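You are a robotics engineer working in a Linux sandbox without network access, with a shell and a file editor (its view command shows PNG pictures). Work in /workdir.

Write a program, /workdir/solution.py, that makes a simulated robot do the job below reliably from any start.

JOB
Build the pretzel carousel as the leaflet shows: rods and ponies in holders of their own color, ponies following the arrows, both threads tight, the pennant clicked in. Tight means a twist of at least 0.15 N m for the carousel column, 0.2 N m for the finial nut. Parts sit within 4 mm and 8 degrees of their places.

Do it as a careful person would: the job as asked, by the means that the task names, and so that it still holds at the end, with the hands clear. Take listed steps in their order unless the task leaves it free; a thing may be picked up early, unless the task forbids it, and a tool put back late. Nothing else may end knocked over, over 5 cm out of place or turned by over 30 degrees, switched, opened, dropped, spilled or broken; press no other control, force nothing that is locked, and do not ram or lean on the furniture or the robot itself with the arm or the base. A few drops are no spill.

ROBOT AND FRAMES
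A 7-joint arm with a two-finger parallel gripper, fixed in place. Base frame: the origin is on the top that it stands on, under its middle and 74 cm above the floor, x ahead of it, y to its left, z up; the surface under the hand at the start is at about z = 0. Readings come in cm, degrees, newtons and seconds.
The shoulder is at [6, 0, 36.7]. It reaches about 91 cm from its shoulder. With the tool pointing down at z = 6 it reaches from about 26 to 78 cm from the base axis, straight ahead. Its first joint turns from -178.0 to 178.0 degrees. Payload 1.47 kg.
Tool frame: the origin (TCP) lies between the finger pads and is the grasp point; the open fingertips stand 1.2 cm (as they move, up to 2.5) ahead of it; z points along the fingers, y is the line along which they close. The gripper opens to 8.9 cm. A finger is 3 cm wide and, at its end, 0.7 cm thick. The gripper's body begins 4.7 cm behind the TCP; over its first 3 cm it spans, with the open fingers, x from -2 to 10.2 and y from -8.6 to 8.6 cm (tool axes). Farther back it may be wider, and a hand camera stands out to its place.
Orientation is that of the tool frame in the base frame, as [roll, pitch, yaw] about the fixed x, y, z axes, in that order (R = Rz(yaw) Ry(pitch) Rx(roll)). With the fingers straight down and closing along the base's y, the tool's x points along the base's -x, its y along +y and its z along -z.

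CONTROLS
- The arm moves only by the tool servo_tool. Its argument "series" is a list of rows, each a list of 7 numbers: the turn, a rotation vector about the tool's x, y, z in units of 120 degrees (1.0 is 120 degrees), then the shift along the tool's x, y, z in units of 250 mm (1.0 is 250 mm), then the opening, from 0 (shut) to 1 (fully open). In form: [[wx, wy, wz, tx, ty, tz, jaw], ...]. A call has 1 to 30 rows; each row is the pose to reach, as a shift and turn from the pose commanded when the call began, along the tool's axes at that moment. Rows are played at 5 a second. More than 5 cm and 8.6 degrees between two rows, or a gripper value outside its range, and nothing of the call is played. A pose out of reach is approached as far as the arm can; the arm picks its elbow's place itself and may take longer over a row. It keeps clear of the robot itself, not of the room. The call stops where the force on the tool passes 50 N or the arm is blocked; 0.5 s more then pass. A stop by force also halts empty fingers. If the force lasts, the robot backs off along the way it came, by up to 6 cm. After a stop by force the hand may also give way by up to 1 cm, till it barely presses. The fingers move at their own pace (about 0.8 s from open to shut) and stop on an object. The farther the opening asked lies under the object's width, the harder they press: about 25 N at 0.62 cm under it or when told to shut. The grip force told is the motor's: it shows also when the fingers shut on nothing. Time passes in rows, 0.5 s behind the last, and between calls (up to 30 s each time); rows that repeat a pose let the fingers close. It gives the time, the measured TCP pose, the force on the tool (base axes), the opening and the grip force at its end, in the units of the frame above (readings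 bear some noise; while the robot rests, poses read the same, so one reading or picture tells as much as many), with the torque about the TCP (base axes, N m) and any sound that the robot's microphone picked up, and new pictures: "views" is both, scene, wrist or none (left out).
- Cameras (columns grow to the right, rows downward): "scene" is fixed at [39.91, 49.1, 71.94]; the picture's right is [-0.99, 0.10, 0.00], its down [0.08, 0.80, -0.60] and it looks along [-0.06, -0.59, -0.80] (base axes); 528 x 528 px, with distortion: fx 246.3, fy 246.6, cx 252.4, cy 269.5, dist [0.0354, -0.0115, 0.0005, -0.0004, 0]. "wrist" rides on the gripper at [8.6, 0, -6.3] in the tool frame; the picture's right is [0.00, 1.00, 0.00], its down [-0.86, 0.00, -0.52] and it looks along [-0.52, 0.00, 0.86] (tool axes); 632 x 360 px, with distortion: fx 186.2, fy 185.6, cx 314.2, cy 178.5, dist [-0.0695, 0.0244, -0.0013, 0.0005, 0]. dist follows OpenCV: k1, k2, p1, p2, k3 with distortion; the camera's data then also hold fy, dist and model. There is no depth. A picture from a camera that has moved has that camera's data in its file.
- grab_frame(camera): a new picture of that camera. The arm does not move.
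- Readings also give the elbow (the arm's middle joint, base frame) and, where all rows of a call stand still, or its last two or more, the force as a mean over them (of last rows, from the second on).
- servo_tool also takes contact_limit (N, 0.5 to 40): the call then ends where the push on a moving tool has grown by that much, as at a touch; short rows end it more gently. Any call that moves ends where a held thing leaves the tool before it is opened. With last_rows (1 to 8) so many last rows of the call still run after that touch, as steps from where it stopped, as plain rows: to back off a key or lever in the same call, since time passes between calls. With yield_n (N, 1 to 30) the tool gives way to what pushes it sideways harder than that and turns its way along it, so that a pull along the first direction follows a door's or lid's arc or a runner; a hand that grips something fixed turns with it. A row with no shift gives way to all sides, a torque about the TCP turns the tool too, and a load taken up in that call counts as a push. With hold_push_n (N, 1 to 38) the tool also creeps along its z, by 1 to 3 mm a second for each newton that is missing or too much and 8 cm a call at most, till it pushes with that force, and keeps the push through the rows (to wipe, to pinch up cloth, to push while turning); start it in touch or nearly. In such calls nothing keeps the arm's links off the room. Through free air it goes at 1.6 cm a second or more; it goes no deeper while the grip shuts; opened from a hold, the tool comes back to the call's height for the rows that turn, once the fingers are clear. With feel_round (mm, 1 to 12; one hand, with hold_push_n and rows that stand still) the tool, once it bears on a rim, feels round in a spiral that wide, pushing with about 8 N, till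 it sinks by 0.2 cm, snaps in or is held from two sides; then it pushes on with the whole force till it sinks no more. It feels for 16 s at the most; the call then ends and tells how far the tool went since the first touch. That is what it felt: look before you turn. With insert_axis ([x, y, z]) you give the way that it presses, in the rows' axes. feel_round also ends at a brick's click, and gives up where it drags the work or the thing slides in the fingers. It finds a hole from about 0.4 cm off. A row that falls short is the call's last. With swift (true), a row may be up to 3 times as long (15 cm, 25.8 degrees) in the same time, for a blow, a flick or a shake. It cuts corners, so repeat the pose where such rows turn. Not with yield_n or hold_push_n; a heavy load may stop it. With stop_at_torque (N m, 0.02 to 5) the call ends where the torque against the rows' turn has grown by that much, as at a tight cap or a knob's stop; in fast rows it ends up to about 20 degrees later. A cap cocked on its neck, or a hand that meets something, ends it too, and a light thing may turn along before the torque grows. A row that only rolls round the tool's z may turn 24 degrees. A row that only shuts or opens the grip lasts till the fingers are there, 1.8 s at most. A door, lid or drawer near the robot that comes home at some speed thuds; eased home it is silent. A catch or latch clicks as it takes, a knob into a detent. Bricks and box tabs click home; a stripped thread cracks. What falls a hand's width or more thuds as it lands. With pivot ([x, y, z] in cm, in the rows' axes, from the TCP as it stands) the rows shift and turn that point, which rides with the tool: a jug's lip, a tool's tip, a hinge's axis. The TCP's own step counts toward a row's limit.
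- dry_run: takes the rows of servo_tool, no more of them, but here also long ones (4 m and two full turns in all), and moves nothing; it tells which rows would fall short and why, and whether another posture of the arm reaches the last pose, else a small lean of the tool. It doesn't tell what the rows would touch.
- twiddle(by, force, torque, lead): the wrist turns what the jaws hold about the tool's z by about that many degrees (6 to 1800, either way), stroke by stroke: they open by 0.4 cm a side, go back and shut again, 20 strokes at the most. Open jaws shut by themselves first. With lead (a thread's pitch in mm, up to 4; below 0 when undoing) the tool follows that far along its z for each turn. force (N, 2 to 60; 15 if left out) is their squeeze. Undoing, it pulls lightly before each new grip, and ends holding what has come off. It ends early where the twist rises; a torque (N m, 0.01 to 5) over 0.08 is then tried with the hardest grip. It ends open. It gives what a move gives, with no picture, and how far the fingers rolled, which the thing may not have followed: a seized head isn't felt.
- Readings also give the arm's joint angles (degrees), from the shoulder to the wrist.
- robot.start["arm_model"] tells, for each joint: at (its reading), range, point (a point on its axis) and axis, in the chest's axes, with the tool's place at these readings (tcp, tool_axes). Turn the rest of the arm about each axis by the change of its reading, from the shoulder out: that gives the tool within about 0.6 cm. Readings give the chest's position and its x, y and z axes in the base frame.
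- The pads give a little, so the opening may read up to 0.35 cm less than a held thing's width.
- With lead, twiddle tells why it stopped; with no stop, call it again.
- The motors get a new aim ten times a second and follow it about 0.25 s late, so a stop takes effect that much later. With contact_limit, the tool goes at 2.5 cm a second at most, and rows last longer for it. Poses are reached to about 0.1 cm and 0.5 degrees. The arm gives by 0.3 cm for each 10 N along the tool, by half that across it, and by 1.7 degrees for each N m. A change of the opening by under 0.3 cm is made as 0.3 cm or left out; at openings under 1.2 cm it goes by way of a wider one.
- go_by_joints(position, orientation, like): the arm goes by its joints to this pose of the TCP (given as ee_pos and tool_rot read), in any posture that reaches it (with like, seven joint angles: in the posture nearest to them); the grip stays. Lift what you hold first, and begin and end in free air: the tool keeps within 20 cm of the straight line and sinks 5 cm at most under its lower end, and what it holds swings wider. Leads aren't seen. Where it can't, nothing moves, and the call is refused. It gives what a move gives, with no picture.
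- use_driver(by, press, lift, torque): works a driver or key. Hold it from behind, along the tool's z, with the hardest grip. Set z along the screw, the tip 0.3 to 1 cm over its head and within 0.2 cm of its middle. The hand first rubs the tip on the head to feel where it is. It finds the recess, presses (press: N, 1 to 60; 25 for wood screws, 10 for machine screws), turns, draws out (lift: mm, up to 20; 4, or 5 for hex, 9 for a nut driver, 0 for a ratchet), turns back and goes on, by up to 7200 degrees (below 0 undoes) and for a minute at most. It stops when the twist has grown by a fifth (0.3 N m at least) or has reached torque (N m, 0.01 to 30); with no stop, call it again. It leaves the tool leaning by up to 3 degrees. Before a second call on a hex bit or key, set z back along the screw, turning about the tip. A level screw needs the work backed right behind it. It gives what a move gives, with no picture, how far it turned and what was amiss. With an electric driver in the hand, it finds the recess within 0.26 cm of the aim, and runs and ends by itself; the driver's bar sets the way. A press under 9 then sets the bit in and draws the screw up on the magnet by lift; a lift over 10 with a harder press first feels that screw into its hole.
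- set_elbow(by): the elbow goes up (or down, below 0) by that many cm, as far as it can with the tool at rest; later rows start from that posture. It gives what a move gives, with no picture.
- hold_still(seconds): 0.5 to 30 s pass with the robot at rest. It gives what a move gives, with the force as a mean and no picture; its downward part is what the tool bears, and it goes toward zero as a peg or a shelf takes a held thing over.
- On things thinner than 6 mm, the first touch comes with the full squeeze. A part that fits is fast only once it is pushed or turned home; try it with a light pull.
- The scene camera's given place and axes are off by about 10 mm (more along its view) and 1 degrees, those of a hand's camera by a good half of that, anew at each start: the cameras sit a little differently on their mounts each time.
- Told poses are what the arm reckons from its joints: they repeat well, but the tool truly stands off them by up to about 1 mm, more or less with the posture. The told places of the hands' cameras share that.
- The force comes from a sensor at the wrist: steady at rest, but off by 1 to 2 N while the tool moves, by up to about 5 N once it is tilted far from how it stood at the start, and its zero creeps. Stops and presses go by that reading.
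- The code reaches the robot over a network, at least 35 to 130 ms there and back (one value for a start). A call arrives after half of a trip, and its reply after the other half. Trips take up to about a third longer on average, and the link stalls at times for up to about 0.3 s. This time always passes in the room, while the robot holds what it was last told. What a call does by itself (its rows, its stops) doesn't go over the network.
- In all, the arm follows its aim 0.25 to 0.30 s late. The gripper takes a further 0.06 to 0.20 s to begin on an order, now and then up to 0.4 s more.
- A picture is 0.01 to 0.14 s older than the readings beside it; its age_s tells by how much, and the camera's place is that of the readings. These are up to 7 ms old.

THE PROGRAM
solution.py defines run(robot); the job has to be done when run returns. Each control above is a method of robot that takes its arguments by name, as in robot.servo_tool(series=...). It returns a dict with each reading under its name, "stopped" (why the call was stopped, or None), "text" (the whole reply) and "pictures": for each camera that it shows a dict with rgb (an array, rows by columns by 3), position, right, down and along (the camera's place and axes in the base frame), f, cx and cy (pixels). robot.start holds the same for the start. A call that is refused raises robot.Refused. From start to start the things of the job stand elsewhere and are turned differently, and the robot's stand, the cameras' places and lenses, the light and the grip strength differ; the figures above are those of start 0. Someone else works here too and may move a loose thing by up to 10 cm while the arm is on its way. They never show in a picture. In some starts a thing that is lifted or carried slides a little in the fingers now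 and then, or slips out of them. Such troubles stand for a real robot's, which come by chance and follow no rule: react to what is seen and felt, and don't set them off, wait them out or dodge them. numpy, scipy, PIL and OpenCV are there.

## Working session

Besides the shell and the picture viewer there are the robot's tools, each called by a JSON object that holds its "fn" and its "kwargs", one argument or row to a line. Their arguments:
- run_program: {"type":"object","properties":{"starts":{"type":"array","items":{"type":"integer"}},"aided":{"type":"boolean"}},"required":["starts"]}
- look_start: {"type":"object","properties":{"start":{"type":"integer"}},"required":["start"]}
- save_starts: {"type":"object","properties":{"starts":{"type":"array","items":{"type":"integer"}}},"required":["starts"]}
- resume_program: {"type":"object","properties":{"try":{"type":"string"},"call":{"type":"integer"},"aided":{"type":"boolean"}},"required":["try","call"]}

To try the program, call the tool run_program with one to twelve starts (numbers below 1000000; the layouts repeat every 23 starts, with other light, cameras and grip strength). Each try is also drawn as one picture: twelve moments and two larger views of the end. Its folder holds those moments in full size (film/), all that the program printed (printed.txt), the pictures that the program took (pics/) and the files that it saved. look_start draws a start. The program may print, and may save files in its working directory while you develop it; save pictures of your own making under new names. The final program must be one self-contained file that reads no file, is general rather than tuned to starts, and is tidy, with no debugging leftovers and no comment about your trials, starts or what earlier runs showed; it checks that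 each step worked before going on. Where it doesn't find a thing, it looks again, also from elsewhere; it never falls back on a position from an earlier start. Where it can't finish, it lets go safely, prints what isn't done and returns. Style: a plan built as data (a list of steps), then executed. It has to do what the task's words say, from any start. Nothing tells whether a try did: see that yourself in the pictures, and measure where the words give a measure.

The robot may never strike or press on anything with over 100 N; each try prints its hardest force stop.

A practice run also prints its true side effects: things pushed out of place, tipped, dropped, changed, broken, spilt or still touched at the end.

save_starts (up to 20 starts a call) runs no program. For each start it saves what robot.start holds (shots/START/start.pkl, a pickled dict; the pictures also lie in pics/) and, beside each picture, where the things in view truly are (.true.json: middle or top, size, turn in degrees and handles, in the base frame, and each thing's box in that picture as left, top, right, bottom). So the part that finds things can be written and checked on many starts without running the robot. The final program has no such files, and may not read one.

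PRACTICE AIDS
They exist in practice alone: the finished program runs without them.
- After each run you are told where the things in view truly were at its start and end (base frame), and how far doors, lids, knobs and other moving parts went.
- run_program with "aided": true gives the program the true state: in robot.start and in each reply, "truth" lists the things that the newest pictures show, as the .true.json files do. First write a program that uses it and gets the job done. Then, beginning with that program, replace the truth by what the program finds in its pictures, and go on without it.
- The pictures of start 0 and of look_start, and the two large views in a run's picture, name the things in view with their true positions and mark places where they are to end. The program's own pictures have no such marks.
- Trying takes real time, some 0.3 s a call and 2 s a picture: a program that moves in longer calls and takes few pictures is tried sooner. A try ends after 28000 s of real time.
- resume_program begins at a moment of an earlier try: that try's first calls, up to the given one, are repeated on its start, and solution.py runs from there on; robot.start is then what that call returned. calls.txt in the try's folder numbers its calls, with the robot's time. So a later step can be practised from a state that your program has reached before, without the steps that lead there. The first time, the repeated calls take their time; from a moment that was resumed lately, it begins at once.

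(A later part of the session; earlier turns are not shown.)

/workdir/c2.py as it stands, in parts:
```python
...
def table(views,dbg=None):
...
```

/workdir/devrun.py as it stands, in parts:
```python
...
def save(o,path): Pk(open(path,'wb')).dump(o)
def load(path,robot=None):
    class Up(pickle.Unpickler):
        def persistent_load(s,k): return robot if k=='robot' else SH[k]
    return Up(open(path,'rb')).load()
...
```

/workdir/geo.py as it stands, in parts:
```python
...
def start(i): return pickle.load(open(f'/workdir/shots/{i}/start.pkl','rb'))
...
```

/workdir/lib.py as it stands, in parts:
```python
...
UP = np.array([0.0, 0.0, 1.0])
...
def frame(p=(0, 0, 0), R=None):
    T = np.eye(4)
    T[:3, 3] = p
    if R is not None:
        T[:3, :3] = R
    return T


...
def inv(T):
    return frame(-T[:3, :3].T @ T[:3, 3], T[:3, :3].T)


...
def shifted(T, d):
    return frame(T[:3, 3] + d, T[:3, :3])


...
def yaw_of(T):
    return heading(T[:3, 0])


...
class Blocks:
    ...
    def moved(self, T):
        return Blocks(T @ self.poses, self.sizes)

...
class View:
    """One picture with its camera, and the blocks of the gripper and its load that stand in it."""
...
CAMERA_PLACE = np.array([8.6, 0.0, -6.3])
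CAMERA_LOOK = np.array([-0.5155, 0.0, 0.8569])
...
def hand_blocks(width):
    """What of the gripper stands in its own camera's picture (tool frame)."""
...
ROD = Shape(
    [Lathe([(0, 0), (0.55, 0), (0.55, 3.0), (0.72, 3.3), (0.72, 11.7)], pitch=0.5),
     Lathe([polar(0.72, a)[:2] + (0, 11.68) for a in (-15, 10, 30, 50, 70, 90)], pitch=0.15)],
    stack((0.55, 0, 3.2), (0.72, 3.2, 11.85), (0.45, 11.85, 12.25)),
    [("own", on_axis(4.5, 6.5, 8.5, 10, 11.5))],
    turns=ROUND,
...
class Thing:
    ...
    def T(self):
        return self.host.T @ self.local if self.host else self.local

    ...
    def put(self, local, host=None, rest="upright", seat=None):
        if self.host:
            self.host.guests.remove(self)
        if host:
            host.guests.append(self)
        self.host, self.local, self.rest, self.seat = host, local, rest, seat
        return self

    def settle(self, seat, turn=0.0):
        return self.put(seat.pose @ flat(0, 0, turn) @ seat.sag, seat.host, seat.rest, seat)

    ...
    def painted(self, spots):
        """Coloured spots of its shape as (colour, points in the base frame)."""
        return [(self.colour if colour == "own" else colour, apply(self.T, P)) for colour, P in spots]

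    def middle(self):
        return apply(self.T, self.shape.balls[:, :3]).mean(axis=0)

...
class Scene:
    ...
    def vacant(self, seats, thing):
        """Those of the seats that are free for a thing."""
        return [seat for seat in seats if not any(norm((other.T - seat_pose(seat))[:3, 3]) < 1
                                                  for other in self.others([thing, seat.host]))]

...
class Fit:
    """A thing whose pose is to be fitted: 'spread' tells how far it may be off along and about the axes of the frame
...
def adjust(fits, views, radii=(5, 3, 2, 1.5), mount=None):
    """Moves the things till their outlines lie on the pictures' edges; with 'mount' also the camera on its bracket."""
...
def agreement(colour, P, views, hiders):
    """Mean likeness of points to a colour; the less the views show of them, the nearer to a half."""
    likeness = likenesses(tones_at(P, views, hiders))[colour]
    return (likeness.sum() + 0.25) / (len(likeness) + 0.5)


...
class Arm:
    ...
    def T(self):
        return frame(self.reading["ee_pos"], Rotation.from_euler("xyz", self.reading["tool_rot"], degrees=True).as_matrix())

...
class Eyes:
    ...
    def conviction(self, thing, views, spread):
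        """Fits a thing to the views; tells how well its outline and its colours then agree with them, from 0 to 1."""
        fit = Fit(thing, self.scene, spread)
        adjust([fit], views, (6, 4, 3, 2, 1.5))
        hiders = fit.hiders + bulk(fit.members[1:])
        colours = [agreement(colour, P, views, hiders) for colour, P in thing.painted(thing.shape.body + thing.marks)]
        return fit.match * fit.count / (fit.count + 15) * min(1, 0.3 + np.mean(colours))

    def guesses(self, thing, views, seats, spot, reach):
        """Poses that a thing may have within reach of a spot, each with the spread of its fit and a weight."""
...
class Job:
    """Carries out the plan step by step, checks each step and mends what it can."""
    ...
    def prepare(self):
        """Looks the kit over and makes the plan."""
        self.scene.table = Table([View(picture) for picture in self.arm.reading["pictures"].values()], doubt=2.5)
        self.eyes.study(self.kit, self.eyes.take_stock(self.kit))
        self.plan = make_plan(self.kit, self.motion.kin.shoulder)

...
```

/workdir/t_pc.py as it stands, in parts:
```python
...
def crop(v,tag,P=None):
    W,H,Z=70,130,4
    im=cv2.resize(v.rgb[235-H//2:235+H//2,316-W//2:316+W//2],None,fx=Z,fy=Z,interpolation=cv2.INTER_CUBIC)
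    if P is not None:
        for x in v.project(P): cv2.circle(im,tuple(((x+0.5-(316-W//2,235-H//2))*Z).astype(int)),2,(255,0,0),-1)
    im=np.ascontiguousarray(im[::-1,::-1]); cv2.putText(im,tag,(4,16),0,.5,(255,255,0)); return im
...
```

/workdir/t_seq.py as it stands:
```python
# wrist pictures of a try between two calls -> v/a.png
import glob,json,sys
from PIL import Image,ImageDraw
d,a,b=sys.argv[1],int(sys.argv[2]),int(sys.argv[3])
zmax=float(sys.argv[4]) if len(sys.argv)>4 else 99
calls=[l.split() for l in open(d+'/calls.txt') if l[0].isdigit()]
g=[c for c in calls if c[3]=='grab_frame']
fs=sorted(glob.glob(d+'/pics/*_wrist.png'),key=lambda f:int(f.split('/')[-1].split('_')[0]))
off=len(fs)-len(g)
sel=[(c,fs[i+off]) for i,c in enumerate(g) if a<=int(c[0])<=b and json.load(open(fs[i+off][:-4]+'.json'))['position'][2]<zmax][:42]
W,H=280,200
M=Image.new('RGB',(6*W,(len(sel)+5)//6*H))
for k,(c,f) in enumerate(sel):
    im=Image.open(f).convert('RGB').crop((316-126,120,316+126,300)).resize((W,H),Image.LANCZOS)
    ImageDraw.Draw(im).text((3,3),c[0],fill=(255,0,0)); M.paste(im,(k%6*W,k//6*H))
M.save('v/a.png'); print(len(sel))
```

View /workdir/runs/082_start1156/film.png

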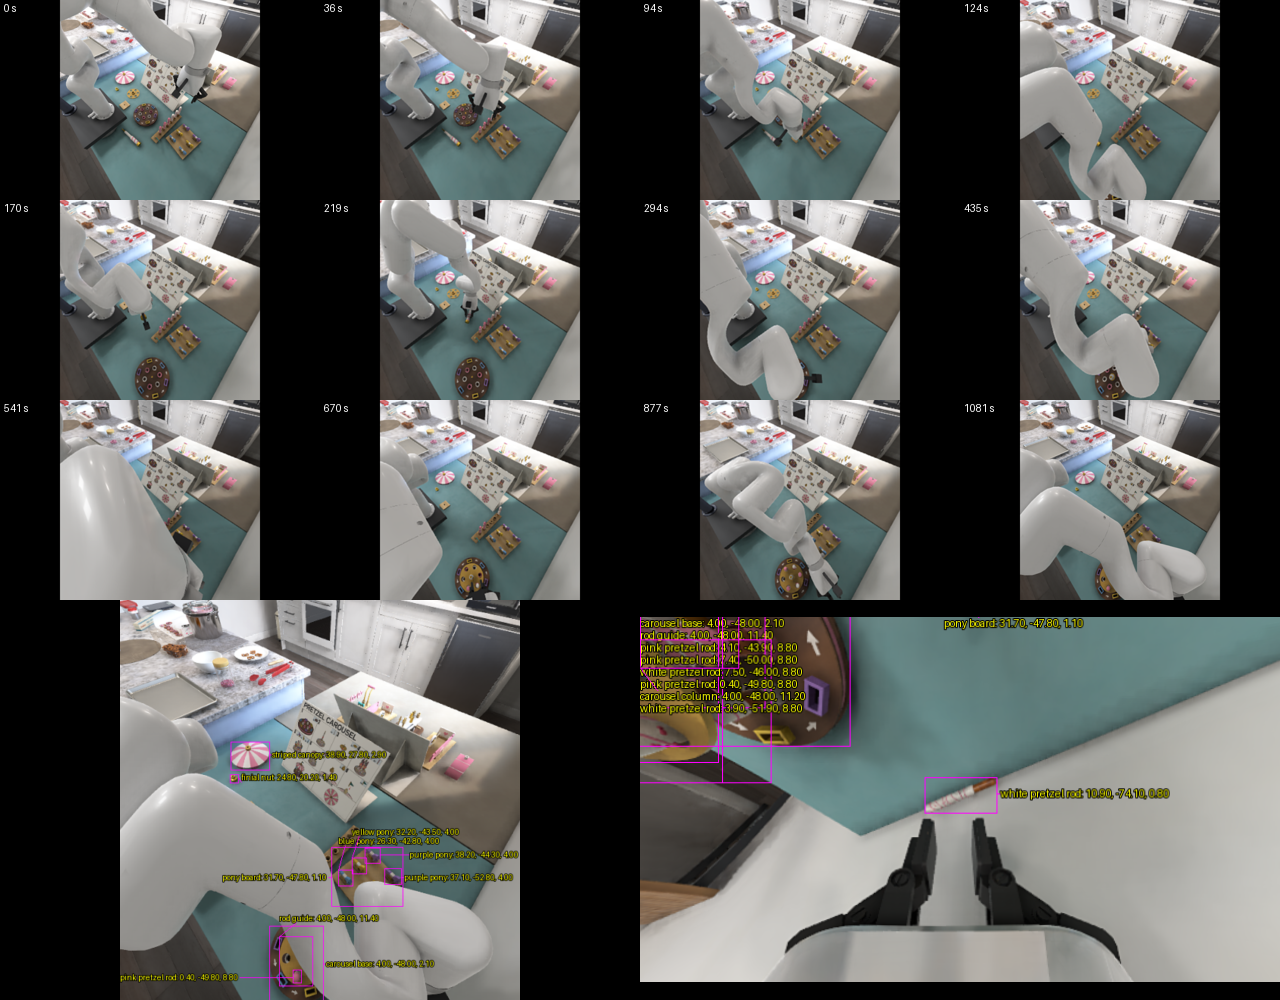

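```bash
cd /workdir && python3 - <<'E'
from PIL import Image
im=Image.open('runs/082_start1154/film.png').crop((640,600,1280,1000)).resize((1280,800),Image.LANCZOS); im.save('v/b.png')
E
awk '{printf "%s:%s ", $1, substr($4,1,2)} NR%30==0{print ""}' runs/082_start1154/calls.txt | sed -n 5,16p; python3 t_seq.py runs/082_start1154 165 420
```

```text
121:se 122:se 123:gr 124:se 125:se 126:se 127:se 128:se 129:go 130:go 131:gr 132:go 133:go 134:go 135:go 136:go 137:gr 138:se 139:se 140:gr 141:se 142:se 143:se 144:gr 145:gr 146:se 147:se 148:se 149:se 150:gr 
151:se 152:go 153:go 154:go 155:gr 156:se 157:gr 158:se 159:se 160:se 161:se 162:se 163:go 164:gr 165:se 166:gr 167:se 168:se 169:se 170:se 171:se 172:se 173:gr 174:se 175:go 176:gr 177:se 178:gr 179:se 180:se 
181:se 182:se 183:se 184:go 185:go 186:gr 187:se 188:gr 189:se 190:se 191:se 192:se 193:se 194:se 195:gr 196:se 197:go 198:gr 199:se 200:gr 201:se 202:se 203:se 204:se 205:se 206:go 207:se 208:go 209:gr 210:go 
211:gr 212:go 213:gr 214:go 215:gr 216:go 217:go 218:gr 219:go 220:go 221:go 222:gr 223:go 224:go 225:gr 226:go 227:go 228:gr 229:go 230:gr 231:go 232:go 233:gr 234:go 235:gr 236:go 237:gr 238:go 239:gr 240:go 
241:gr 242:go 243:go 244:gr 245:go 246:go 247:gr 248:go 249:go 250:gr 251:go 252:go 253:gr 254:se 255:go 256:go 257:go 258:gr 259:se 260:gr 261:se 262:se 263:se 264:se 265:se 266:go 267:go 268:gr 269:go 270:go 
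271:gr 272:go 273:gr 274:go 275:go 276:gr 277:go 278:gr 279:go 280:gr 281:go 282:gr 283:go 284:gr 285:se 286:go 287:gr 288:se 289:gr 290:se 291:se 292:se 293:se 294:se 295:go 296:gr 297:se 298:gr 299:se 300:se 
301:se 302:se 303:se 304:se 305:gr 306:se 307:go 308:gr 309:se 310:gr 311:se 312:se 313:se 314:se 315:se 316:go 317:go 318:gr 319:se 320:gr 321:se 322:se 323:se 324:se 325:se 326:se 327:gr 328:se 329:go 330:gr 
331:se 332:gr 333:se 334:se 335:se 336:se 337:se 338:go 339:gr 340:se 341:gr 342:se 343:se 344:se 345:se 346:se 347:se 348:gr 349:se 350:go 351:gr 352:se 353:gr 354:se 355:se 356:se 357:se 358:se 359:se 360:se 
361:se 362:se 363:se 364:se 365:se 366:se 367:se 368:se 369:se 370:se 371:se 372:se 373:se 374:se 375:se 376:se 377:go 378:go 379:gr 380:go 381:gr 382:go 383:gr 384:go 385:gr 386:go 387:go 388:gr 389:go 390:go 
391:gr 392:go 393:gr 394:go 395:go 396:gr 397:go 398:gr 399:go 400:go 401:gr 402:go 403:gr 404:go 405:gr 406:go 407:gr 408:go 409:gr 410:go 411:go 412:gr 413:go 414:go 415:gr 416:go 417:go 418:gr 419:go 420:go 
421:gr 422:go 423:go 424:go 425:gr 426:go 427:gr 428:go 429:gr 430:go 431:gr 432:go 433:go 434:gr 435:go 436:go 437:gr 438:go 439:gr 440:go 441:go 442:gr 443:go 444:gr 445:go 446:go 447:gr 448:go 449:gr 450:go 
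451:gr 452:go 453:gr 454:go 455:gr 456:se 457:go 458:gr 459:se 460:go 461:gr 462:go 463:gr 464:go 465:gr 466:go 467:gr 468:go 469:go 470:gr 471:go 472:go 473:gr 474:go 475:gr 476:go 477:go 478:gr 479:go 480:gr 
42
```

View /workdir/v/b.png

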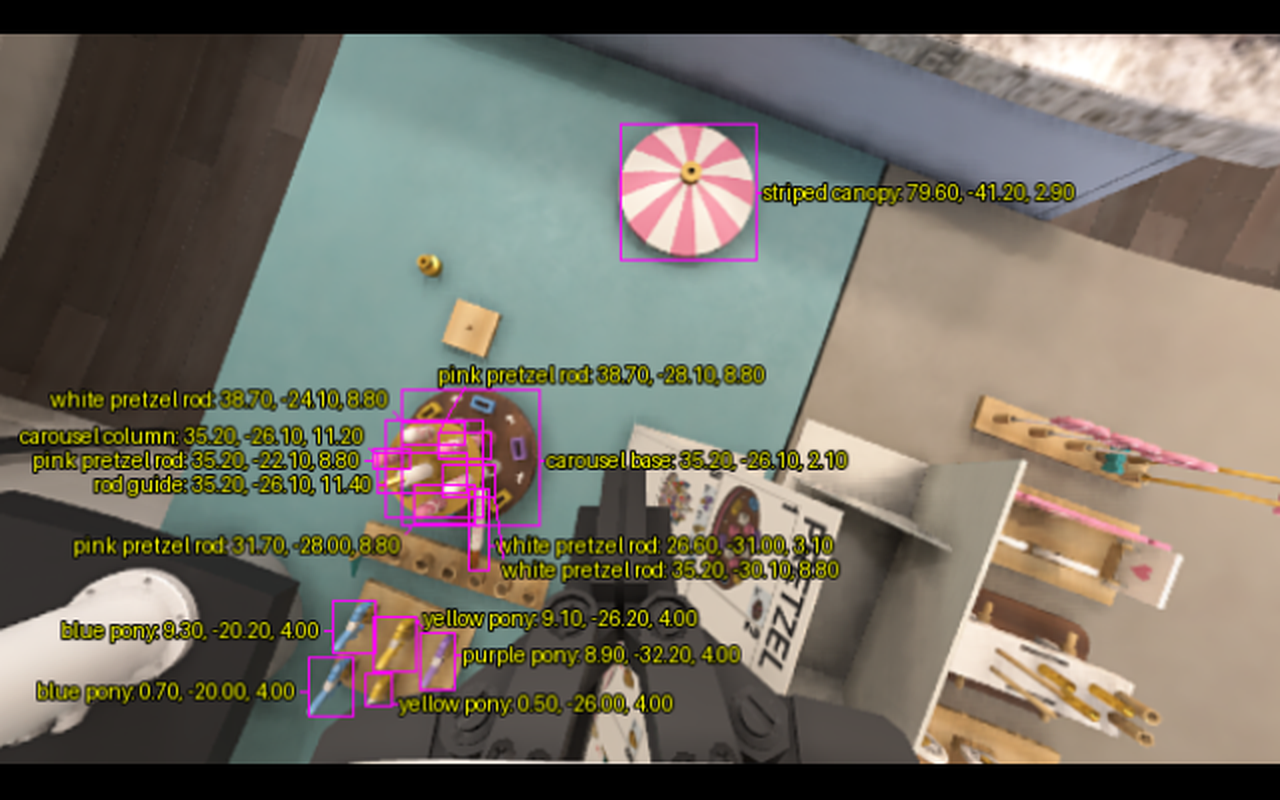

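View /workdir/v/a.png

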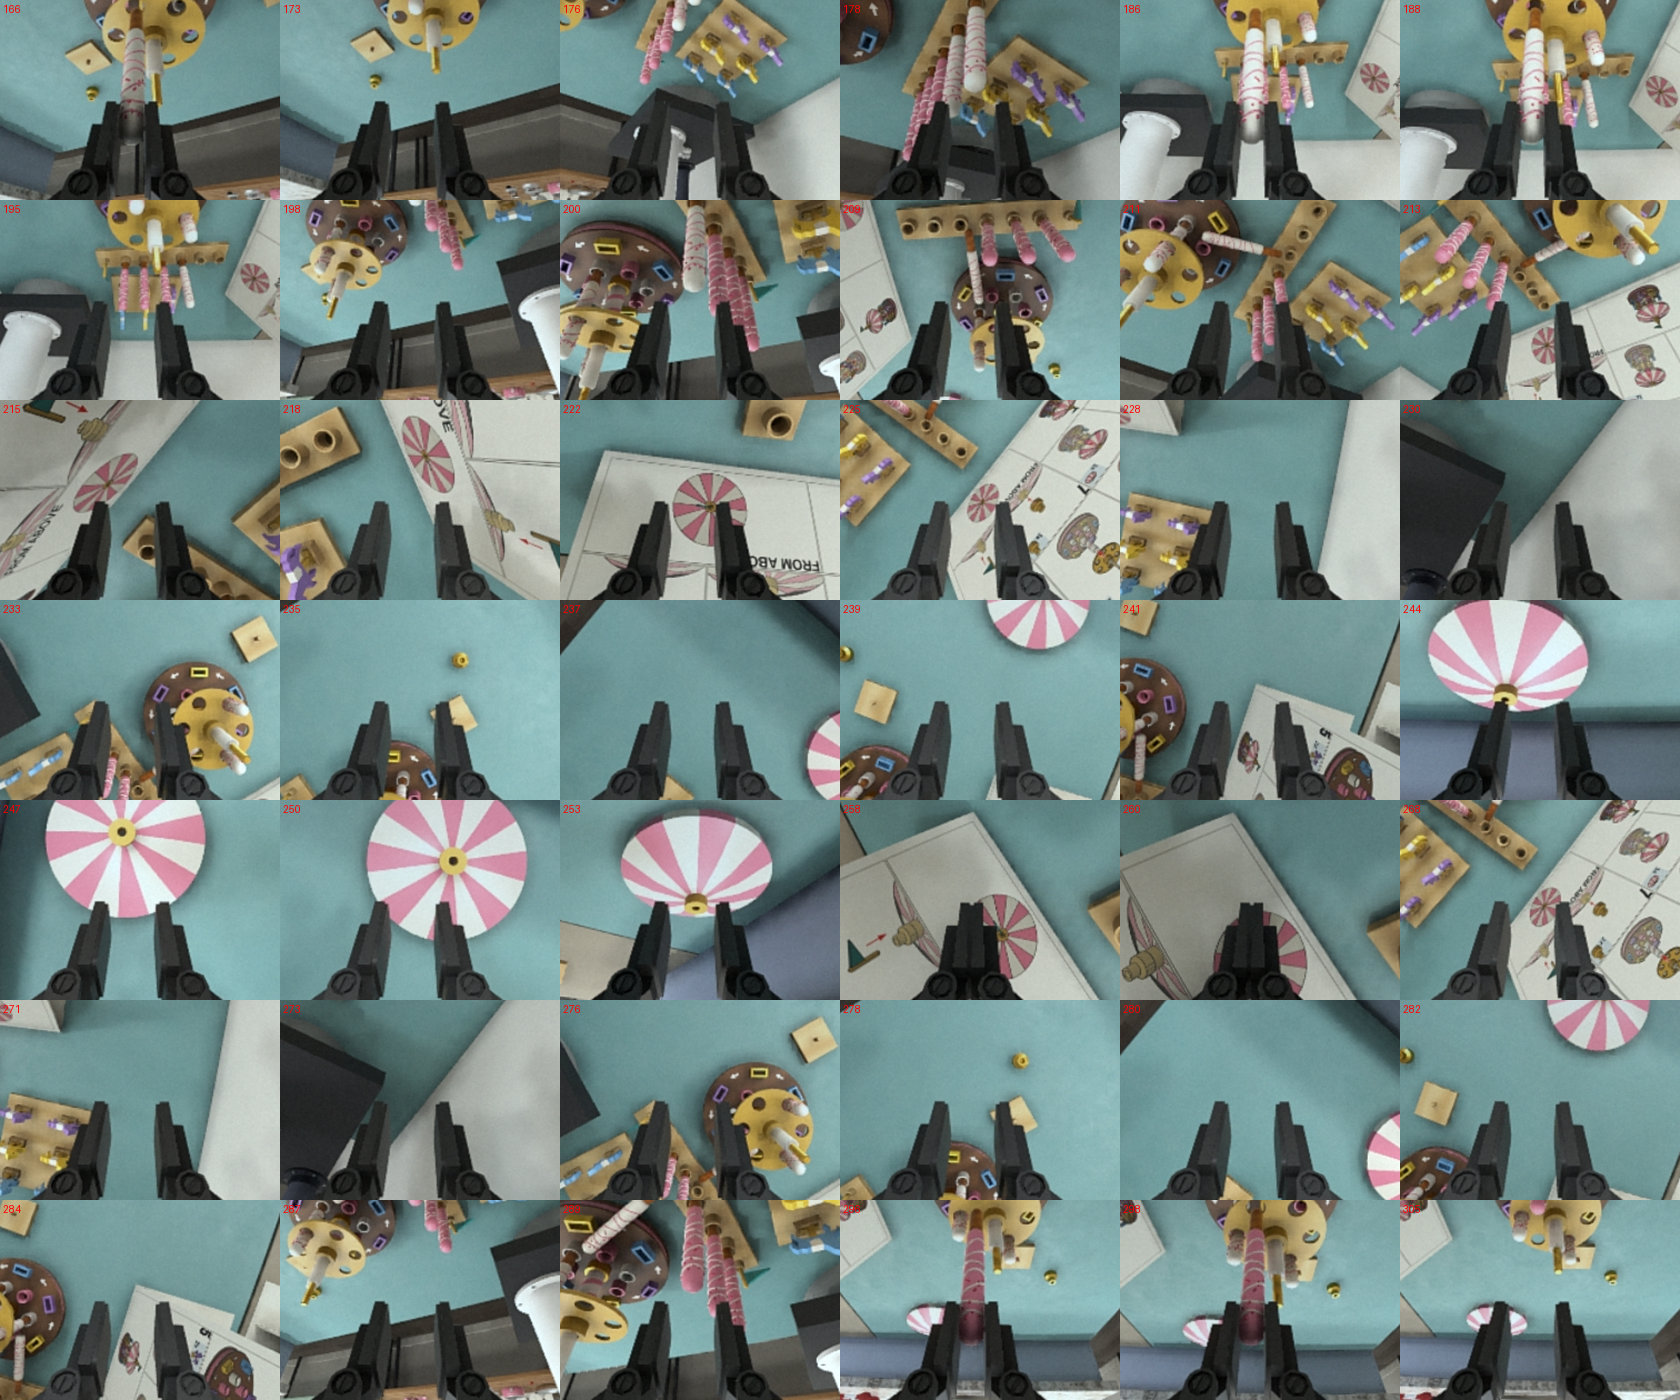

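```bash
cd /workdir && sed -n 1,27p src/h_search.py; sed -n 43,131p src/h_search.py; grep -n "^ROD = " -B14 -A12 src/f_shapes.py; grep -n "^LEAFLET = " -A8 src/f_shapes.py;  grep -n "^def touches" -A6 src/f_shapes.py; grep -n "CAMERA_" src/d_body.py; cat runs/082_start1154/pics/209_wrist.json | head -c 600; sed -n 40,61p src/e_table.py
```

```text
# ---------------------------------------------------------------- finding things by their colours

CELL = 0.5
BORDER = 70


def colour_spots(things):
    """The things' coloured points that show from above, in groups of one colour (base frame)."""
    spots = collections.defaultdict(list)
    for thing in things:
        cover = bulk(other for other in things if other is not thing)
        for k, (colour, P) in enumerate(thing.painted(thing.shape.spots + thing.marks)):
            shown = ~cover.hides(thing.T[:3, 3] + 500 * UP, P + 0.3 * UP)
            if shown.any() and not (colour == "green" and thing.host):
                spots[colour, thing.name, k].append(P[shown])
    return [(key[0], np.concatenate(P)) for key, P in spots.items()]


def tones_at(P, views, hiders):
    """The tones of those points that the views show."""
    seen = []
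    for view in views:
        uv = view.project(P)
        seen.append(sample(view.tone, uv[view.inside(uv) & ~(hiders + view.hand).hides(view.eye, P, 0.1)]))
    return np.concatenate(seen)


def tumbled_poses(thing, views, others, places):
    """Poses, any way up and at any of the places, that bring the thing's coloured points onto their colours.
    Other things may hide it, and those of its own colour must not be taken for it."""
    alike, rng = bulk(other for other in others if other.colour == thing.colour), np.random.default_rng(0)
    masks = [(clear_of(alike, view), 0.25 * (1 - clear_of(STAND + bulk(others), view))) for view in views]
    middle = np.concatenate([P for _, P in thing.shape.body]).mean(axis=0)
    groups = [(P - middle, [np.maximum(shown * view.likeness(colour), doubt) for view, (shown, doubt) in zip(views, masks)])
              for (colour, _), (_, P) in zip(thing.painted(thing.shape.body), thing.shape.body)]

    def agreeing(P, pictures):
        pixels = (view.project(P) for view in views)
        seen = [np.where(view.inside(uv), sample(picture, uv), 0.25).mean(axis=-1)
                for view, picture, uv in zip(views, pictures, pixels)]
        return np.log(0.1 + np.array(seen)).mean(axis=0)

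    def score(p, turns):
        spread = [p[:, None] + P @ turns.as_matrix().transpose(0, 2, 1) for P, _ in groups]
        return sum(len(P[0]) * (agreeing(P, pictures) + np.minimum(0, P[..., 2].min(axis=1)))
                   for P, (_, pictures) in zip(spread, groups))

    seeds = places[np.argsort(-agreeing(places[:, None], groups[0][1]))[:60]]
    p, turns = rng.choice(seeds, 12000) + rng.normal(0, 0.7, (12000, 3)), Rotation.from_quat(rng.normal(size=(12000, 4)))
    best = np.argsort(-score(p, turns))[:120]
    for scale in (0.5, 0.35, 0.25, 0.15, 0.1):
        best = np.repeat(best, 30)
        jolt = rng.normal(0, scale, (len(best), 6)) * (np.arange(len(best)) % 30 > 0)[:, None]
        p, turns = p[best] + jolt[:, :3], Rotation.from_rotvec(0.5 * jolt[:, 3:]) * turns[best]
        scores = score(p, turns)
        best = np.arange(0, len(p), 30) + scores.reshape(-1, 30).argmax(axis=1)
    poses, body = [], np.concatenate([P for _, P in thing.shape.body])
    for k in best[np.argsort(-scores[best])]:
        T = frame(p[k], turns[int(k)].as_matrix()) @ frame(-middle)
        if all(np.abs(apply(T, body) - apply(other, body)).max() > 1 for other in poses):
            poses.append(T)
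    return poses[:10]


class Chart:
    """What several views show over the table, as layers of colour at any height."""

    def __init__(self, table, views, hiders):
        self.table, self.views = table, views
        self.places = apply(table.T, grid(*(np.arange(-h, h, CELL) for h in table.half)))
        self.layers = {("inside", 0): np.pad(np.ones(self.places.shape[:2], np.float32), BORDER)}
        self.clear = [clear_of(hiders, view) for view in views]

    def layer(self, colour, z):
        if (colour, z) not in self.layers:
            total, weight = 0.02, 0.1
            for view, clear in zip(self.views, self.clear):
                uv = view.project(self.places + z * UP)
                shown = view.inside(uv) * sample(clear, uv)
                total, weight = total + shown * sample(view.likeness(colour), uv), weight + shown
            self.layers[colour, z] = np.pad((total / weight).astype(np.float32), BORDER, constant_values=0.2)
        return self.layers[colour, z]

    def scores(self, spots, yaw):
        """How well the spots, turned by yaw, fit with their origin at each place on the table."""
        rows, columns = self.places.shape[:2]
        score = 1.0
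        for colour, P, floor in spots:
            total = np.zeros((rows, columns), np.float32)
            for (i, j, _), z in zip(np.round(P @ rot("z", yaw).T / CELL).astype(int) + BORDER, np.round(P[:, 2] * 2) / 2):
                total += self.layer(colour, z)[i:i + rows, j:j + columns]
            score = score * (floor + (1.03 - floor) * total / len(P))
        return score ** (1 / len(spots))

    def search(self, thing, rest, taken, near=(0, 0, 0), reach=np.inf):
        """The best (score, pose) for a thing that lies that way off the taken blocks, and any rival turned about."""
        before, thing.local = thing.local, thing.shape.rests[rest].pose
        spots, blocks = [(colour, P, 0.03) for colour, P in colour_spots(thing.family())], thing.blocks()
        thing.local = before
        around = grid(np.arange(-23, 23, 0.4), np.arange(-23, 23, 0.4)).reshape(-1, 3)
        around = around[np.abs(np.minimum(blocks.nearest(around + 0.4 * UP), blocks.nearest(around + 1.2 * UP)) - 1.2) < 0.2]
        spots.append(("table", around[np.argsort(np.arctan2(around[:, 1], around[:, 0]))][::max(1, len(around) // 28)], 0.28))
        allowed = taken.nearest(self.places.reshape(-1, 3) + 0.8 * UP).reshape(self.places.shape[:2]) > 0.3
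        allowed &= np.linalg.norm((self.places - near)[..., :2], axis=-1) < reach
        period = 360 if rest != "upright" or thing.marks or thing.guests else 360 / len(thing.shape.turns)
        count = math.ceil(math.radians(period) * max(np.abs(P[:, :2]).max() for _, P, _ in spots) / 0.8)
        found = []
        for yaw in np.arange(count) * period / count:
            score = self.scores(spots, yaw) * allowed
            k = np.unravel_index(np.argmax(score), score.shape)
            found.append((score[k], flat(*self.places[k][:2], yaw_of(self.table.T) + yaw) @ thing.shape.rests[rest].pose))
        found.sort(key=first, reverse=True)
        rivals = [result for result in found if result[0] > 0.75 * found[0][0] and turn_between(result[1], found[0][1]) > 100]
        return found[:1] + rivals[:1]


125-                          for grip in pinches((along, 0, 0.25), width, (0, 180), cost=cost)], on_its_side(1.47, 93)),
126-           "upright": rest(pinches((0, 0, 11.3), 1.6, ROUND) + pinches((0, 0, 5.2), 2.2, ROUND, (-45, 45), cost=0.5))})
127-
128-GUIDE_HOLES = ring(4, 0, 6, 30)
129-OUT_OF_GUIDE = 9.3
130-
131-GUIDE = Shape(
132-    [Lathe([(0.85, 0), (5.5, 0), (5.5, 0.5), (1.39, 0.5), (1.39, 2), (0.85, 2), (0.85, 0)])]
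133-    + [Lathe([(2, 0.5), (0.95, 0.5), (0.95, 0), (2, 0)], frame(p)) for p in GUIDE_HOLES],
134-    stack((5.5, 0, 0.5), (1.39, 0.5, 2)),
135-    [("brass", np.r_[ring(2.2, 0.5, 6), ring(4.4, 0.5, 6), ring(4.9, 0.5, 12, 15)]), ("table", GUIDE_HOLES)],
136-    turns=range(0, 360, 60),
137-    rests={"upright": rest(pinches((0, 0, 0.7), 2.7, ROUND, (-45, -36, -25, 25, 36, 45), best=-10))})
138-
139:ROD = Shape(
140-    [Lathe([(0, 0), (0.55, 0), (0.55, 3.0), (0.72, 3.3), (0.72, 11.7)], pitch=0.5),
141-     Lathe([polar(0.72, a)[:2] + (0, 11.68) for a in (-15, 10, 30, 50, 70, 90)], pitch=0.15)],
142-    stack((0.55, 0, 3.2), (0.72, 3.2, 11.85), (0.45, 11.85, 12.25)),
143-    [("own", on_axis(4.5, 6.5, 8.5, 10, 11.5))],
144-    turns=ROUND,
145-    rests={"upright": rest(pinches((0, 0, 10.3), 1.4, ROUND, best=8)),
146-           "lying": rest([grip for along, height, cost in ((10.5, 0.15, 0), (10.5, 0.45, 1), (8.5, 0.15, 3), (6, 0.15, 5))
147-                          for grip in pinches((along, 0, height), 1.4, (0, 180), cost=cost)], on_its_side(0.72))},
148-    squeeze=0.38,
149-    body=[("own", on_axis(3.8, 5.5, 7, 8.5, 10, 11.9)), ("baked", on_axis(0.5, 1.5, 2.6))])
150-
151-PONY_PROFILE = [
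259:LEAFLET = Shape(
260-    [Prism([(-21, 0), (21, 0), (21, 30.4), (-21, 30.4)], -0.1, 0, SHEET, 1.5, (1, -1))],
261-    box(-21, 21, 0, 30.4, -0.6, 0, SHEET) + box(-21, 21, 1, 19.3, 0, 0.5) + box(-14, 14, 0, 24, -8, 0, SHEET),
262-    [("white", apply(SHEET, [(x, y, 0) for x in np.linspace(-20, 20, 9) for y in rows])) for rows in ((1.2,), (9, 18, 28))]
263-    + [("white", apply(SHEET, [(x, y, 0) for y in (1.2, 4, 7)])) for x in (-20, 20)]
264-    + [("table", [(x, -1.2, 0) for x in np.linspace(-20, 20, 9)]), ("inside", [(-12, 15, 0), (12, 15, 0)])])
265-
266-SLIM = (ROD, COLUMN, PENNANT)
267-CARRIERS = (BASE, RACK, TRAY, PEG_BLOCK)
24:def touches(point):
25-    """Ways to put the lowest part of the shut fingers on a point."""
26-    grips = []
27-    for side, lean, roll in itertools.product(ROUND, LEANS, (0, 30, -30)):
28-        lowest_part = frame((1.4 * np.sign(lean), 0.6 * np.sign(roll), tip_reach(0)))
29-        pose = hand_pose(point, side, lean) @ frame(R=rot("x", roll)) @ inv(lowest_part)
30-        grips.append(Grip(pose, 0, 0, (lean ** 2 + roll ** 2) / 900, brush=0.3))
4:CAMERA_PLACE = np.array([8.6, 0.0, -6.3])
5:CAMERA_LOOK = np.array([-0.5155, 0.0, 0.8569])
{"position": [25.65, -45.16, 32.95], "right": [-0.8296, -0.5583, -0.0003], "down": [-0.3871, 0.5747, 0.7209], "along": [-0.4023, 0.5983, -0.6929], "f": 186.2, "cx": 314.2, "cy": 178.5, "fy": 185.6, "dist": [-0.0695, 0.0244, -0.0013, 0.0005, 0], "model": "radial", "age_s": 0.033}            q = (cells[rim] @ rot("z", yaw))[:, :2]
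            return np.exp(-(np.minimum(q - q.min(axis=0), q.max(axis=0) - q).min(axis=1)[true_edge] / 2) ** 2).sum()

        yaw = max(np.arange(0, 90, 0.5), key=support)
        extent = np.ptp(cells[rim] @ rot("z", yaw), axis=0)
        yaw += 90 * (extent[1] > extent[0])
        q = np.r_[cells[rim] @ rot("z", yaw), [(-ELBOW_ROOM, 0, 0), (ELBOW_ROOM, 0, 0)]]
        self.T = frame(rot("z", yaw) @ (q.min(axis=0) + q.max(axis=0)) / 2, rot("z", yaw))
        self.half = np.ptp(q, axis=0)[:2] / 2
        x, y = self.half
        self.top = box(-x, x, -y, y, -10, 0, self.T)
        self.unexplored = box(-x, x, -y, y, 0, TALLEST, self.T)
        far = -np.sign(inv(self.T)[1, 3])
        self.room = STAND + box(-x, x, far * y, far * (y + 80), -10, TALLEST, self.T)
        for s in (-1, 1):
            self.room += box(s * (x - 2), s * (x + 80), -200, 200, -10, 200, self.T)

    def inset(self, P):
        """How far points lie inside the table's edges."""
        return (self.half - np.abs(apply(inv(self.T), P)[..., :2])).min(axis=-1)
```

```bash
cd /workdir && cat > t_replay.py <<'E'
# rebuilds the scene of an unaided try from its pictures
import sys; sys.path.insert(0,'/workdir')
import glob,json,pickle,os,devrun,lib
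from lib import *
from PIL import Image
def pic(d,n,cam='wrist'):
    f='%s/pics/%03d_%s'%(d,n,cam); p=json.load(open(f+'.json')); p['rgb']=np.array(Image.open(f+'.png').convert('RGB')); return p
CAM=frame(CAMERA_PLACE,np.array([(0,1,0),np.cross(CAMERA_LOOK,(0,1,0)),CAMERA_LOOK]).T)
def view(d,n,mount,w):
    p=pic(d,n); T=View(p).told@inv(CAM); return View(p,mount,hand_blocks(w).moved(T))
def build(d):
    if os.path.exists(d+'/built.pkl'): return devrun.load(d+'/built.pkl')
    class R: start=pickle.load(open('runs/080_start1135/start.pkl','rb'))
    job=Job(R); job.arm.robot=None; e=job.eyes
    nums=iter(sorted(int(f.split('/')[-1].split('_')[0]) for f in glob.glob(d+'/pics/*_wrist.png'))[1:])
    e.views_of=lambda *a,**k:[view(d,next(nums),e.mount,8.9)]; job.arm.slide=lambda *a,**k:True
    job.arm.reading=dict(job.arm.reading,pictures={c:pic(d,0,c) for c in('scene','wrist')})
    job.prepare(); del e.views_of, job.arm.slide; print('next pic',next(nums))
    devrun.save(job,d+'/built.pkl'); return job
if __name__=='__main__':
    j=build(sys.argv[1])
    for t in j.kit.loose: print(t,t.T[:3,3].round(1),round(yaw_of(t.T)))
    print(j.scene.table.T.round(2),j.scene.table.half)
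E
nproc; (time python3 t_replay.py runs/082_start1154) > o1 2>&1 & python3 t_replay.py runs/082_start1156 > o2 2>&1; wait; cat o1 o2
cat > t_r54.py <<'E'
from t_replay import *
d='runs/082_start1154'; job=build(d); k=job.kit; e=job.eyes
for s in job.plan[1:5]: s.thing.settle(s.seat)
k.column.local=shifted(k.column.local,-.5*UP)
step=job.plan[5]; rod=step.thing; print(rod,rod.T[:3,3])
V=[view(d,n,e.mount,2.6) for n in (209,211,213)]
rod.put(shifted(rod.T,2*UP)); spot=rod.middle()
seats=job.scene.vacant([step.seat,*rod.berths],rod)
for pose,spread,w in list(e.guesses(rod,V,seats,spot,20)):
    rod.put(pose); a=rod.middle(); c=e.conviction(rod,V,spread); f=Fit(rod,job.scene,np.zeros(6)); adjust([f],V,(1.5,))
    print(a.round(1),'->',rod.middle().round(1),rod.T[:3,2].round(2),'conv %.2f m %.2f n %d'%(w*c,f.match,f.count),[round(agreement(c,P,V,f.hiders),2) for c,P in rod.painted(ROD.body)])
E
time python3 t_r54.py
```

```text
2
next pic 47
base [ 35.2 -26.1   0. ] 179
leaflet [ 26.3 -46.2   0. ] -178
canopy [ 79.7 -41.2   0. ] -169
rod rack [ 19.4 -29.1   0. ] 4
pony tray [  4.8 -26.    0. ] 178
rod guide [ 56.5 -33.5   0. ] -168
peg block [ 51.5 -20.   -0. ] -180
column [ 76.7 -12.6   1.5] 74
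finial nut [ 57.8 -11.3   0. ] 179
[[-1.000e+00 -1.000e-02  0.000e+00  3.522e+01]
 [ 1.000e-02 -1.000e+00  0.000e+00 -2.622e+01]
 [ 0.000e+00  0.000e+00  1.000e+00  0.000e+00]
 [ 0.000e+00  0.000e+00  0.000e+00  1.000e+00]] [59.55882017 40.52027422]

real	0m15.588s
user	0m14.922s
sys	0m0.188s
next pic 46
base [ 26.5 -17.    0. ] 120
leaflet [44.5 -8.5  0. ] -93
canopy [38.9 28.  -0. ] 101
rod rack [ 31.2 -34.6  -0. ] 90
pony tray [ 31.8 -47.8  -0. ] -97
rod guide [32.5  6.7 -0. ] 113
peg block [20.1  1.5 -0. ] -180
column [  9.4 -30.7   1.5] -83
finial nut [24.8 20.3  0. ] 90
[[  0.   -1.    0.   26.5]
 [  1.    0.    0.  -15. ]
 [  0.    0.    1.    0. ]
 [  0.    0.    0.    1. ]] [59.  39.5]
white rod [ 19.64685847 -32.90272333   1.20000135]Traceback (most recent call last):
  File "/workdir/t_r54.py", line 6, in <module>
    V=[view(d,n,e.mount,2.6) for n in (209,211,213)]
       ~~~~^^^^^^^^^^^^^^^^^
  File "/workdir/t_replay.py", line 10, in view
    p=pic(d,n); T=View(p).told@inv(CAM); return View(p,mount,hand_blocks(w).moved(T))
  File "/workdir/t_replay.py", line 7, in pic
    f='%s/pics/%03d_%s'%(d,n,cam); p=json.load(open(f+'.json')); p['rgb']=np.array(Image.open(f+'.png').convert('RGB')); return p
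                                               ~~~~^^^^^^^^^^^
FileNotFoundError: [Errno 2] No such file or directory: 'runs/082_start1154/pics/213_wrist.json'

real	0m0.951s
user	0m1.082s
sys	0m0.052s
```

```bash
cd /workdir && cat >> t_replay.py <<'E'
def num(d,call):
    g=[int(l.split()[0]) for l in open(d+'/calls.txt') if l[0].isdigit() and 'grab_frame' in l]
    fs=sorted(int(f.split('/')[-1].split('_')[0]) for f in glob.glob(d+'/pics/*_wrist.png'))
    return fs[len(fs)-len(g)+g.index(call)]
E
sed -i 's/view(d,n,e.mount,2.6) for/view(d,num(d,n),e.mount,2.6) for/' t_r54.py; time python3 t_r54.py; sed -n 1,42p src/c_view.py
```

```text
white rod [ 19.64685847 -32.90272333   1.20000135]
[ 31.8 -24.    9.1] -> [ 31.9 -24.4   9.2] [ 0.01 -0.05  1.  ] conv 0.15 m 0.27 n 66 [np.float32(0.04), np.float32(0.51)]
[ 19.7 -32.9   7.7] -> [ 19.8 -32.7   7.8] [0.01 0.03 1.  ] conv 0.12 m 0.18 n 157 [np.float32(0.06), np.float32(0.63)]
[ 19.9 -36.7   7.7] -> [ 19.8 -36.4   7.8] [-0.03  0.02  1.  ] conv 0.13 m 0.18 n 169 [np.float32(0.13), np.float32(0.65)]
[ 20.2 -40.5   7.7] -> [ 20.6 -40.5   7.8] [ 0.07 -0.    1.  ] conv 0.16 m 0.20 n 144 [np.float32(0.25), np.float32(0.55)]
[ 27.2 -34.6   6.5] -> [ 27.4 -34.6   6.5] [-0.  0.  1.] conv 0.06 m 0.15 n 179 [np.float32(0.16), np.float32(0.03)]
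[ 32.7 -45.7   0.7] -> [ 33.2 -46.    0.7] [ 1.   -0.05  0.  ] conv 0.24 m 0.32 n 137 [np.float32(0.94), np.float32(0.03)]
[ 26.6 -46.    0.7] -> [ 26.3 -46.6   0.7] [-1.   -0.06 -0.  ] conv 0.45 m 0.86 n 80 [np.float32(0.5), np.float32(0.03)]
[ 19.7 -32.9   9.7] -> [ 19.7 -32.6   9.7] [-0.02  0.02  1.  ] conv 0.16 m 0.23 n 179 [np.float32(0.06), np.float32(0.71)]
[ 31.7 -49.7   4.3] -> [ 31.7 -50.    6.2] [-0.84 -0.49  0.25] conv 0.28 m 0.53 n 70 [np.float32(0.61), np.float32(0.37)]
[ 31.9 -49.8   4.7] -> [ 32.8 -50.3   5.8] [-0.77 -0.56  0.3 ] conv 0.32 m 0.50 n 54 [np.float32(0.5), np.float32(0.41)]
[ 10.4 -50.8   5.1] -> [ 10.3 -51.9   4.4] [-0.29 -0.01 -0.96] conv 0.49 m 0.70 n 33 [np.float32(0.5), np.float32(0.91)]
[ 31.6 -50.2   3.3] -> [ 32.1 -49.9   2.8] [-0.79 -0.55 -0.28] conv 0.44 m 0.61 n 56 [np.float32(0.5), np.float32(0.81)]
[ 11.  -50.1   5.1] -> [ 11.  -50.3   4.8] [-0.16  0.33 -0.93] conv 0.30 m 0.56 n 18 [np.float32(0.5), np.float32(0.88)]
[ 31.1 -48.3   4. ] -> [ 31.6 -48.3   3.6] [-0.98 -0.15 -0.11] conv 0.41 m 0.48 n 69 [np.float32(0.73), np.float32(0.72)]
[ 31.6 -48.9   5.2] -> [ 31.5 -48.8   6.2] [-0.9  -0.24  0.37] conv 0.23 m 0.27 n 155 [np.float32(0.95), np.float32(0.76)]
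[ 30.9 -47.7   6.1] -> [ 30.5 -47.9   6.2] [-0.89 -0.    0.46] conv 0.22 m 0.25 n 165 [np.float32(0.95), np.float32(0.47)]
[ 31.5 -47.9   6.6] -> [ 31.3 -47.9   6.6] [-0.72 -0.02  0.69] conv 0.12 m 0.18 n 153 [np.float32(0.95), np.float32(0.07)]
[ 31.2 -47.7   5. ] -> [ 31.1 -47.4   4.7] [-0.99  0.03  0.16] conv 0.25 m 0.27 n 171 [np.float32(0.95), np.float32(0.9)]
# ---------------------------------------------------------------- pictures

ROD_COLOURS = ("pink", "white")
PONY_COLOURS = ("blue", "yellow", "purple")

# Relative to the table top: the two ends of a stretch in (greenness, blueness), and bounds of lightness.
COLOURS = {"table": ((0.0, 0.02), (-0.015, -0.05), -9, 9),
           "white": ((-0.11, -0.08), (-0.16, -0.21), -0.15, 9),
           "pink": ((-0.27, -0.2), (-0.48, -0.33), -0.5, 9),
           "brown": ((-0.15, -0.25), (-0.17, -0.47), -9, -0.25),
           "wood": ((-0.05, -0.3), (-0.05, -0.43), -0.7, 9),
           "brass": ((0.02, -0.43), (0.32, -0.85), -9, 9),
           "yellow": ((0.14, -0.56), (0.32, -0.85), -9, 9),
           "blue": ((-0.11, 0.04), (-0.07, 0.2), -9, 9),
           "purple": ((-0.3, -0.08), (-0.48, -0.04), -9, 9),
           "green": ((0.12, 0.03), (0.45, 0.35), -9, 9),
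           "dark": ((-0.13, -0.1), (-0.15, -0.15), -9, -0.7)}
MIXED = {"candy": ROD_COLOURS, "paint": PONY_COLOURS + ("brass",), "baked": ("brown", "wood")}


def likenesses(tone):
    """From 0 to 1 for each named colour: how well tones, taken relative to the table's, agree with it."""
    apart = {}
    for colour, (a, b, darkest, lightest) in COLOURS.items():
        d, stretch = tone[..., :2] - np.float32(a), np.float32(b) - np.float32(a)
        d -= np.clip(d @ stretch / (stretch @ stretch), 0, 1)[..., None] * stretch
        beyond = np.maximum(0, np.maximum(darkest - tone[..., 2], tone[..., 2] - lightest))
        apart[colour] = (d[..., 0] ** 2 + d[..., 1] ** 2) / 0.045 ** 2 + (beyond / 0.12) ** 2
    nearest = np.min(list(apart.values()), axis=0)
    likeness = {colour: np.exp(0.44 * nearest - 0.5 * d) for colour, d in apart.items()}
    return likeness | {name: np.max([likeness[c] for c in colours], axis=0) for name, colours in MIXED.items()}


def tones(rgb):
    """Greenness, blueness and lightness, as logarithms."""
    r, g, b = np.moveaxis(np.log(rgb + 4), -1, 0)
    return np.stack([g - (r + b) / 2, (b - r) / 2, (r + g + b) / 3], axis=-1)


def is_teal(tone):
    return (tone[..., 0] > 0.06) & (tone[..., 0] < 0.25) & (tone[..., 1] > 0) & (tone[..., 1] < 0.3)

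real	0m4.361s
user	0m4.230s
sys	0m0.320s
```

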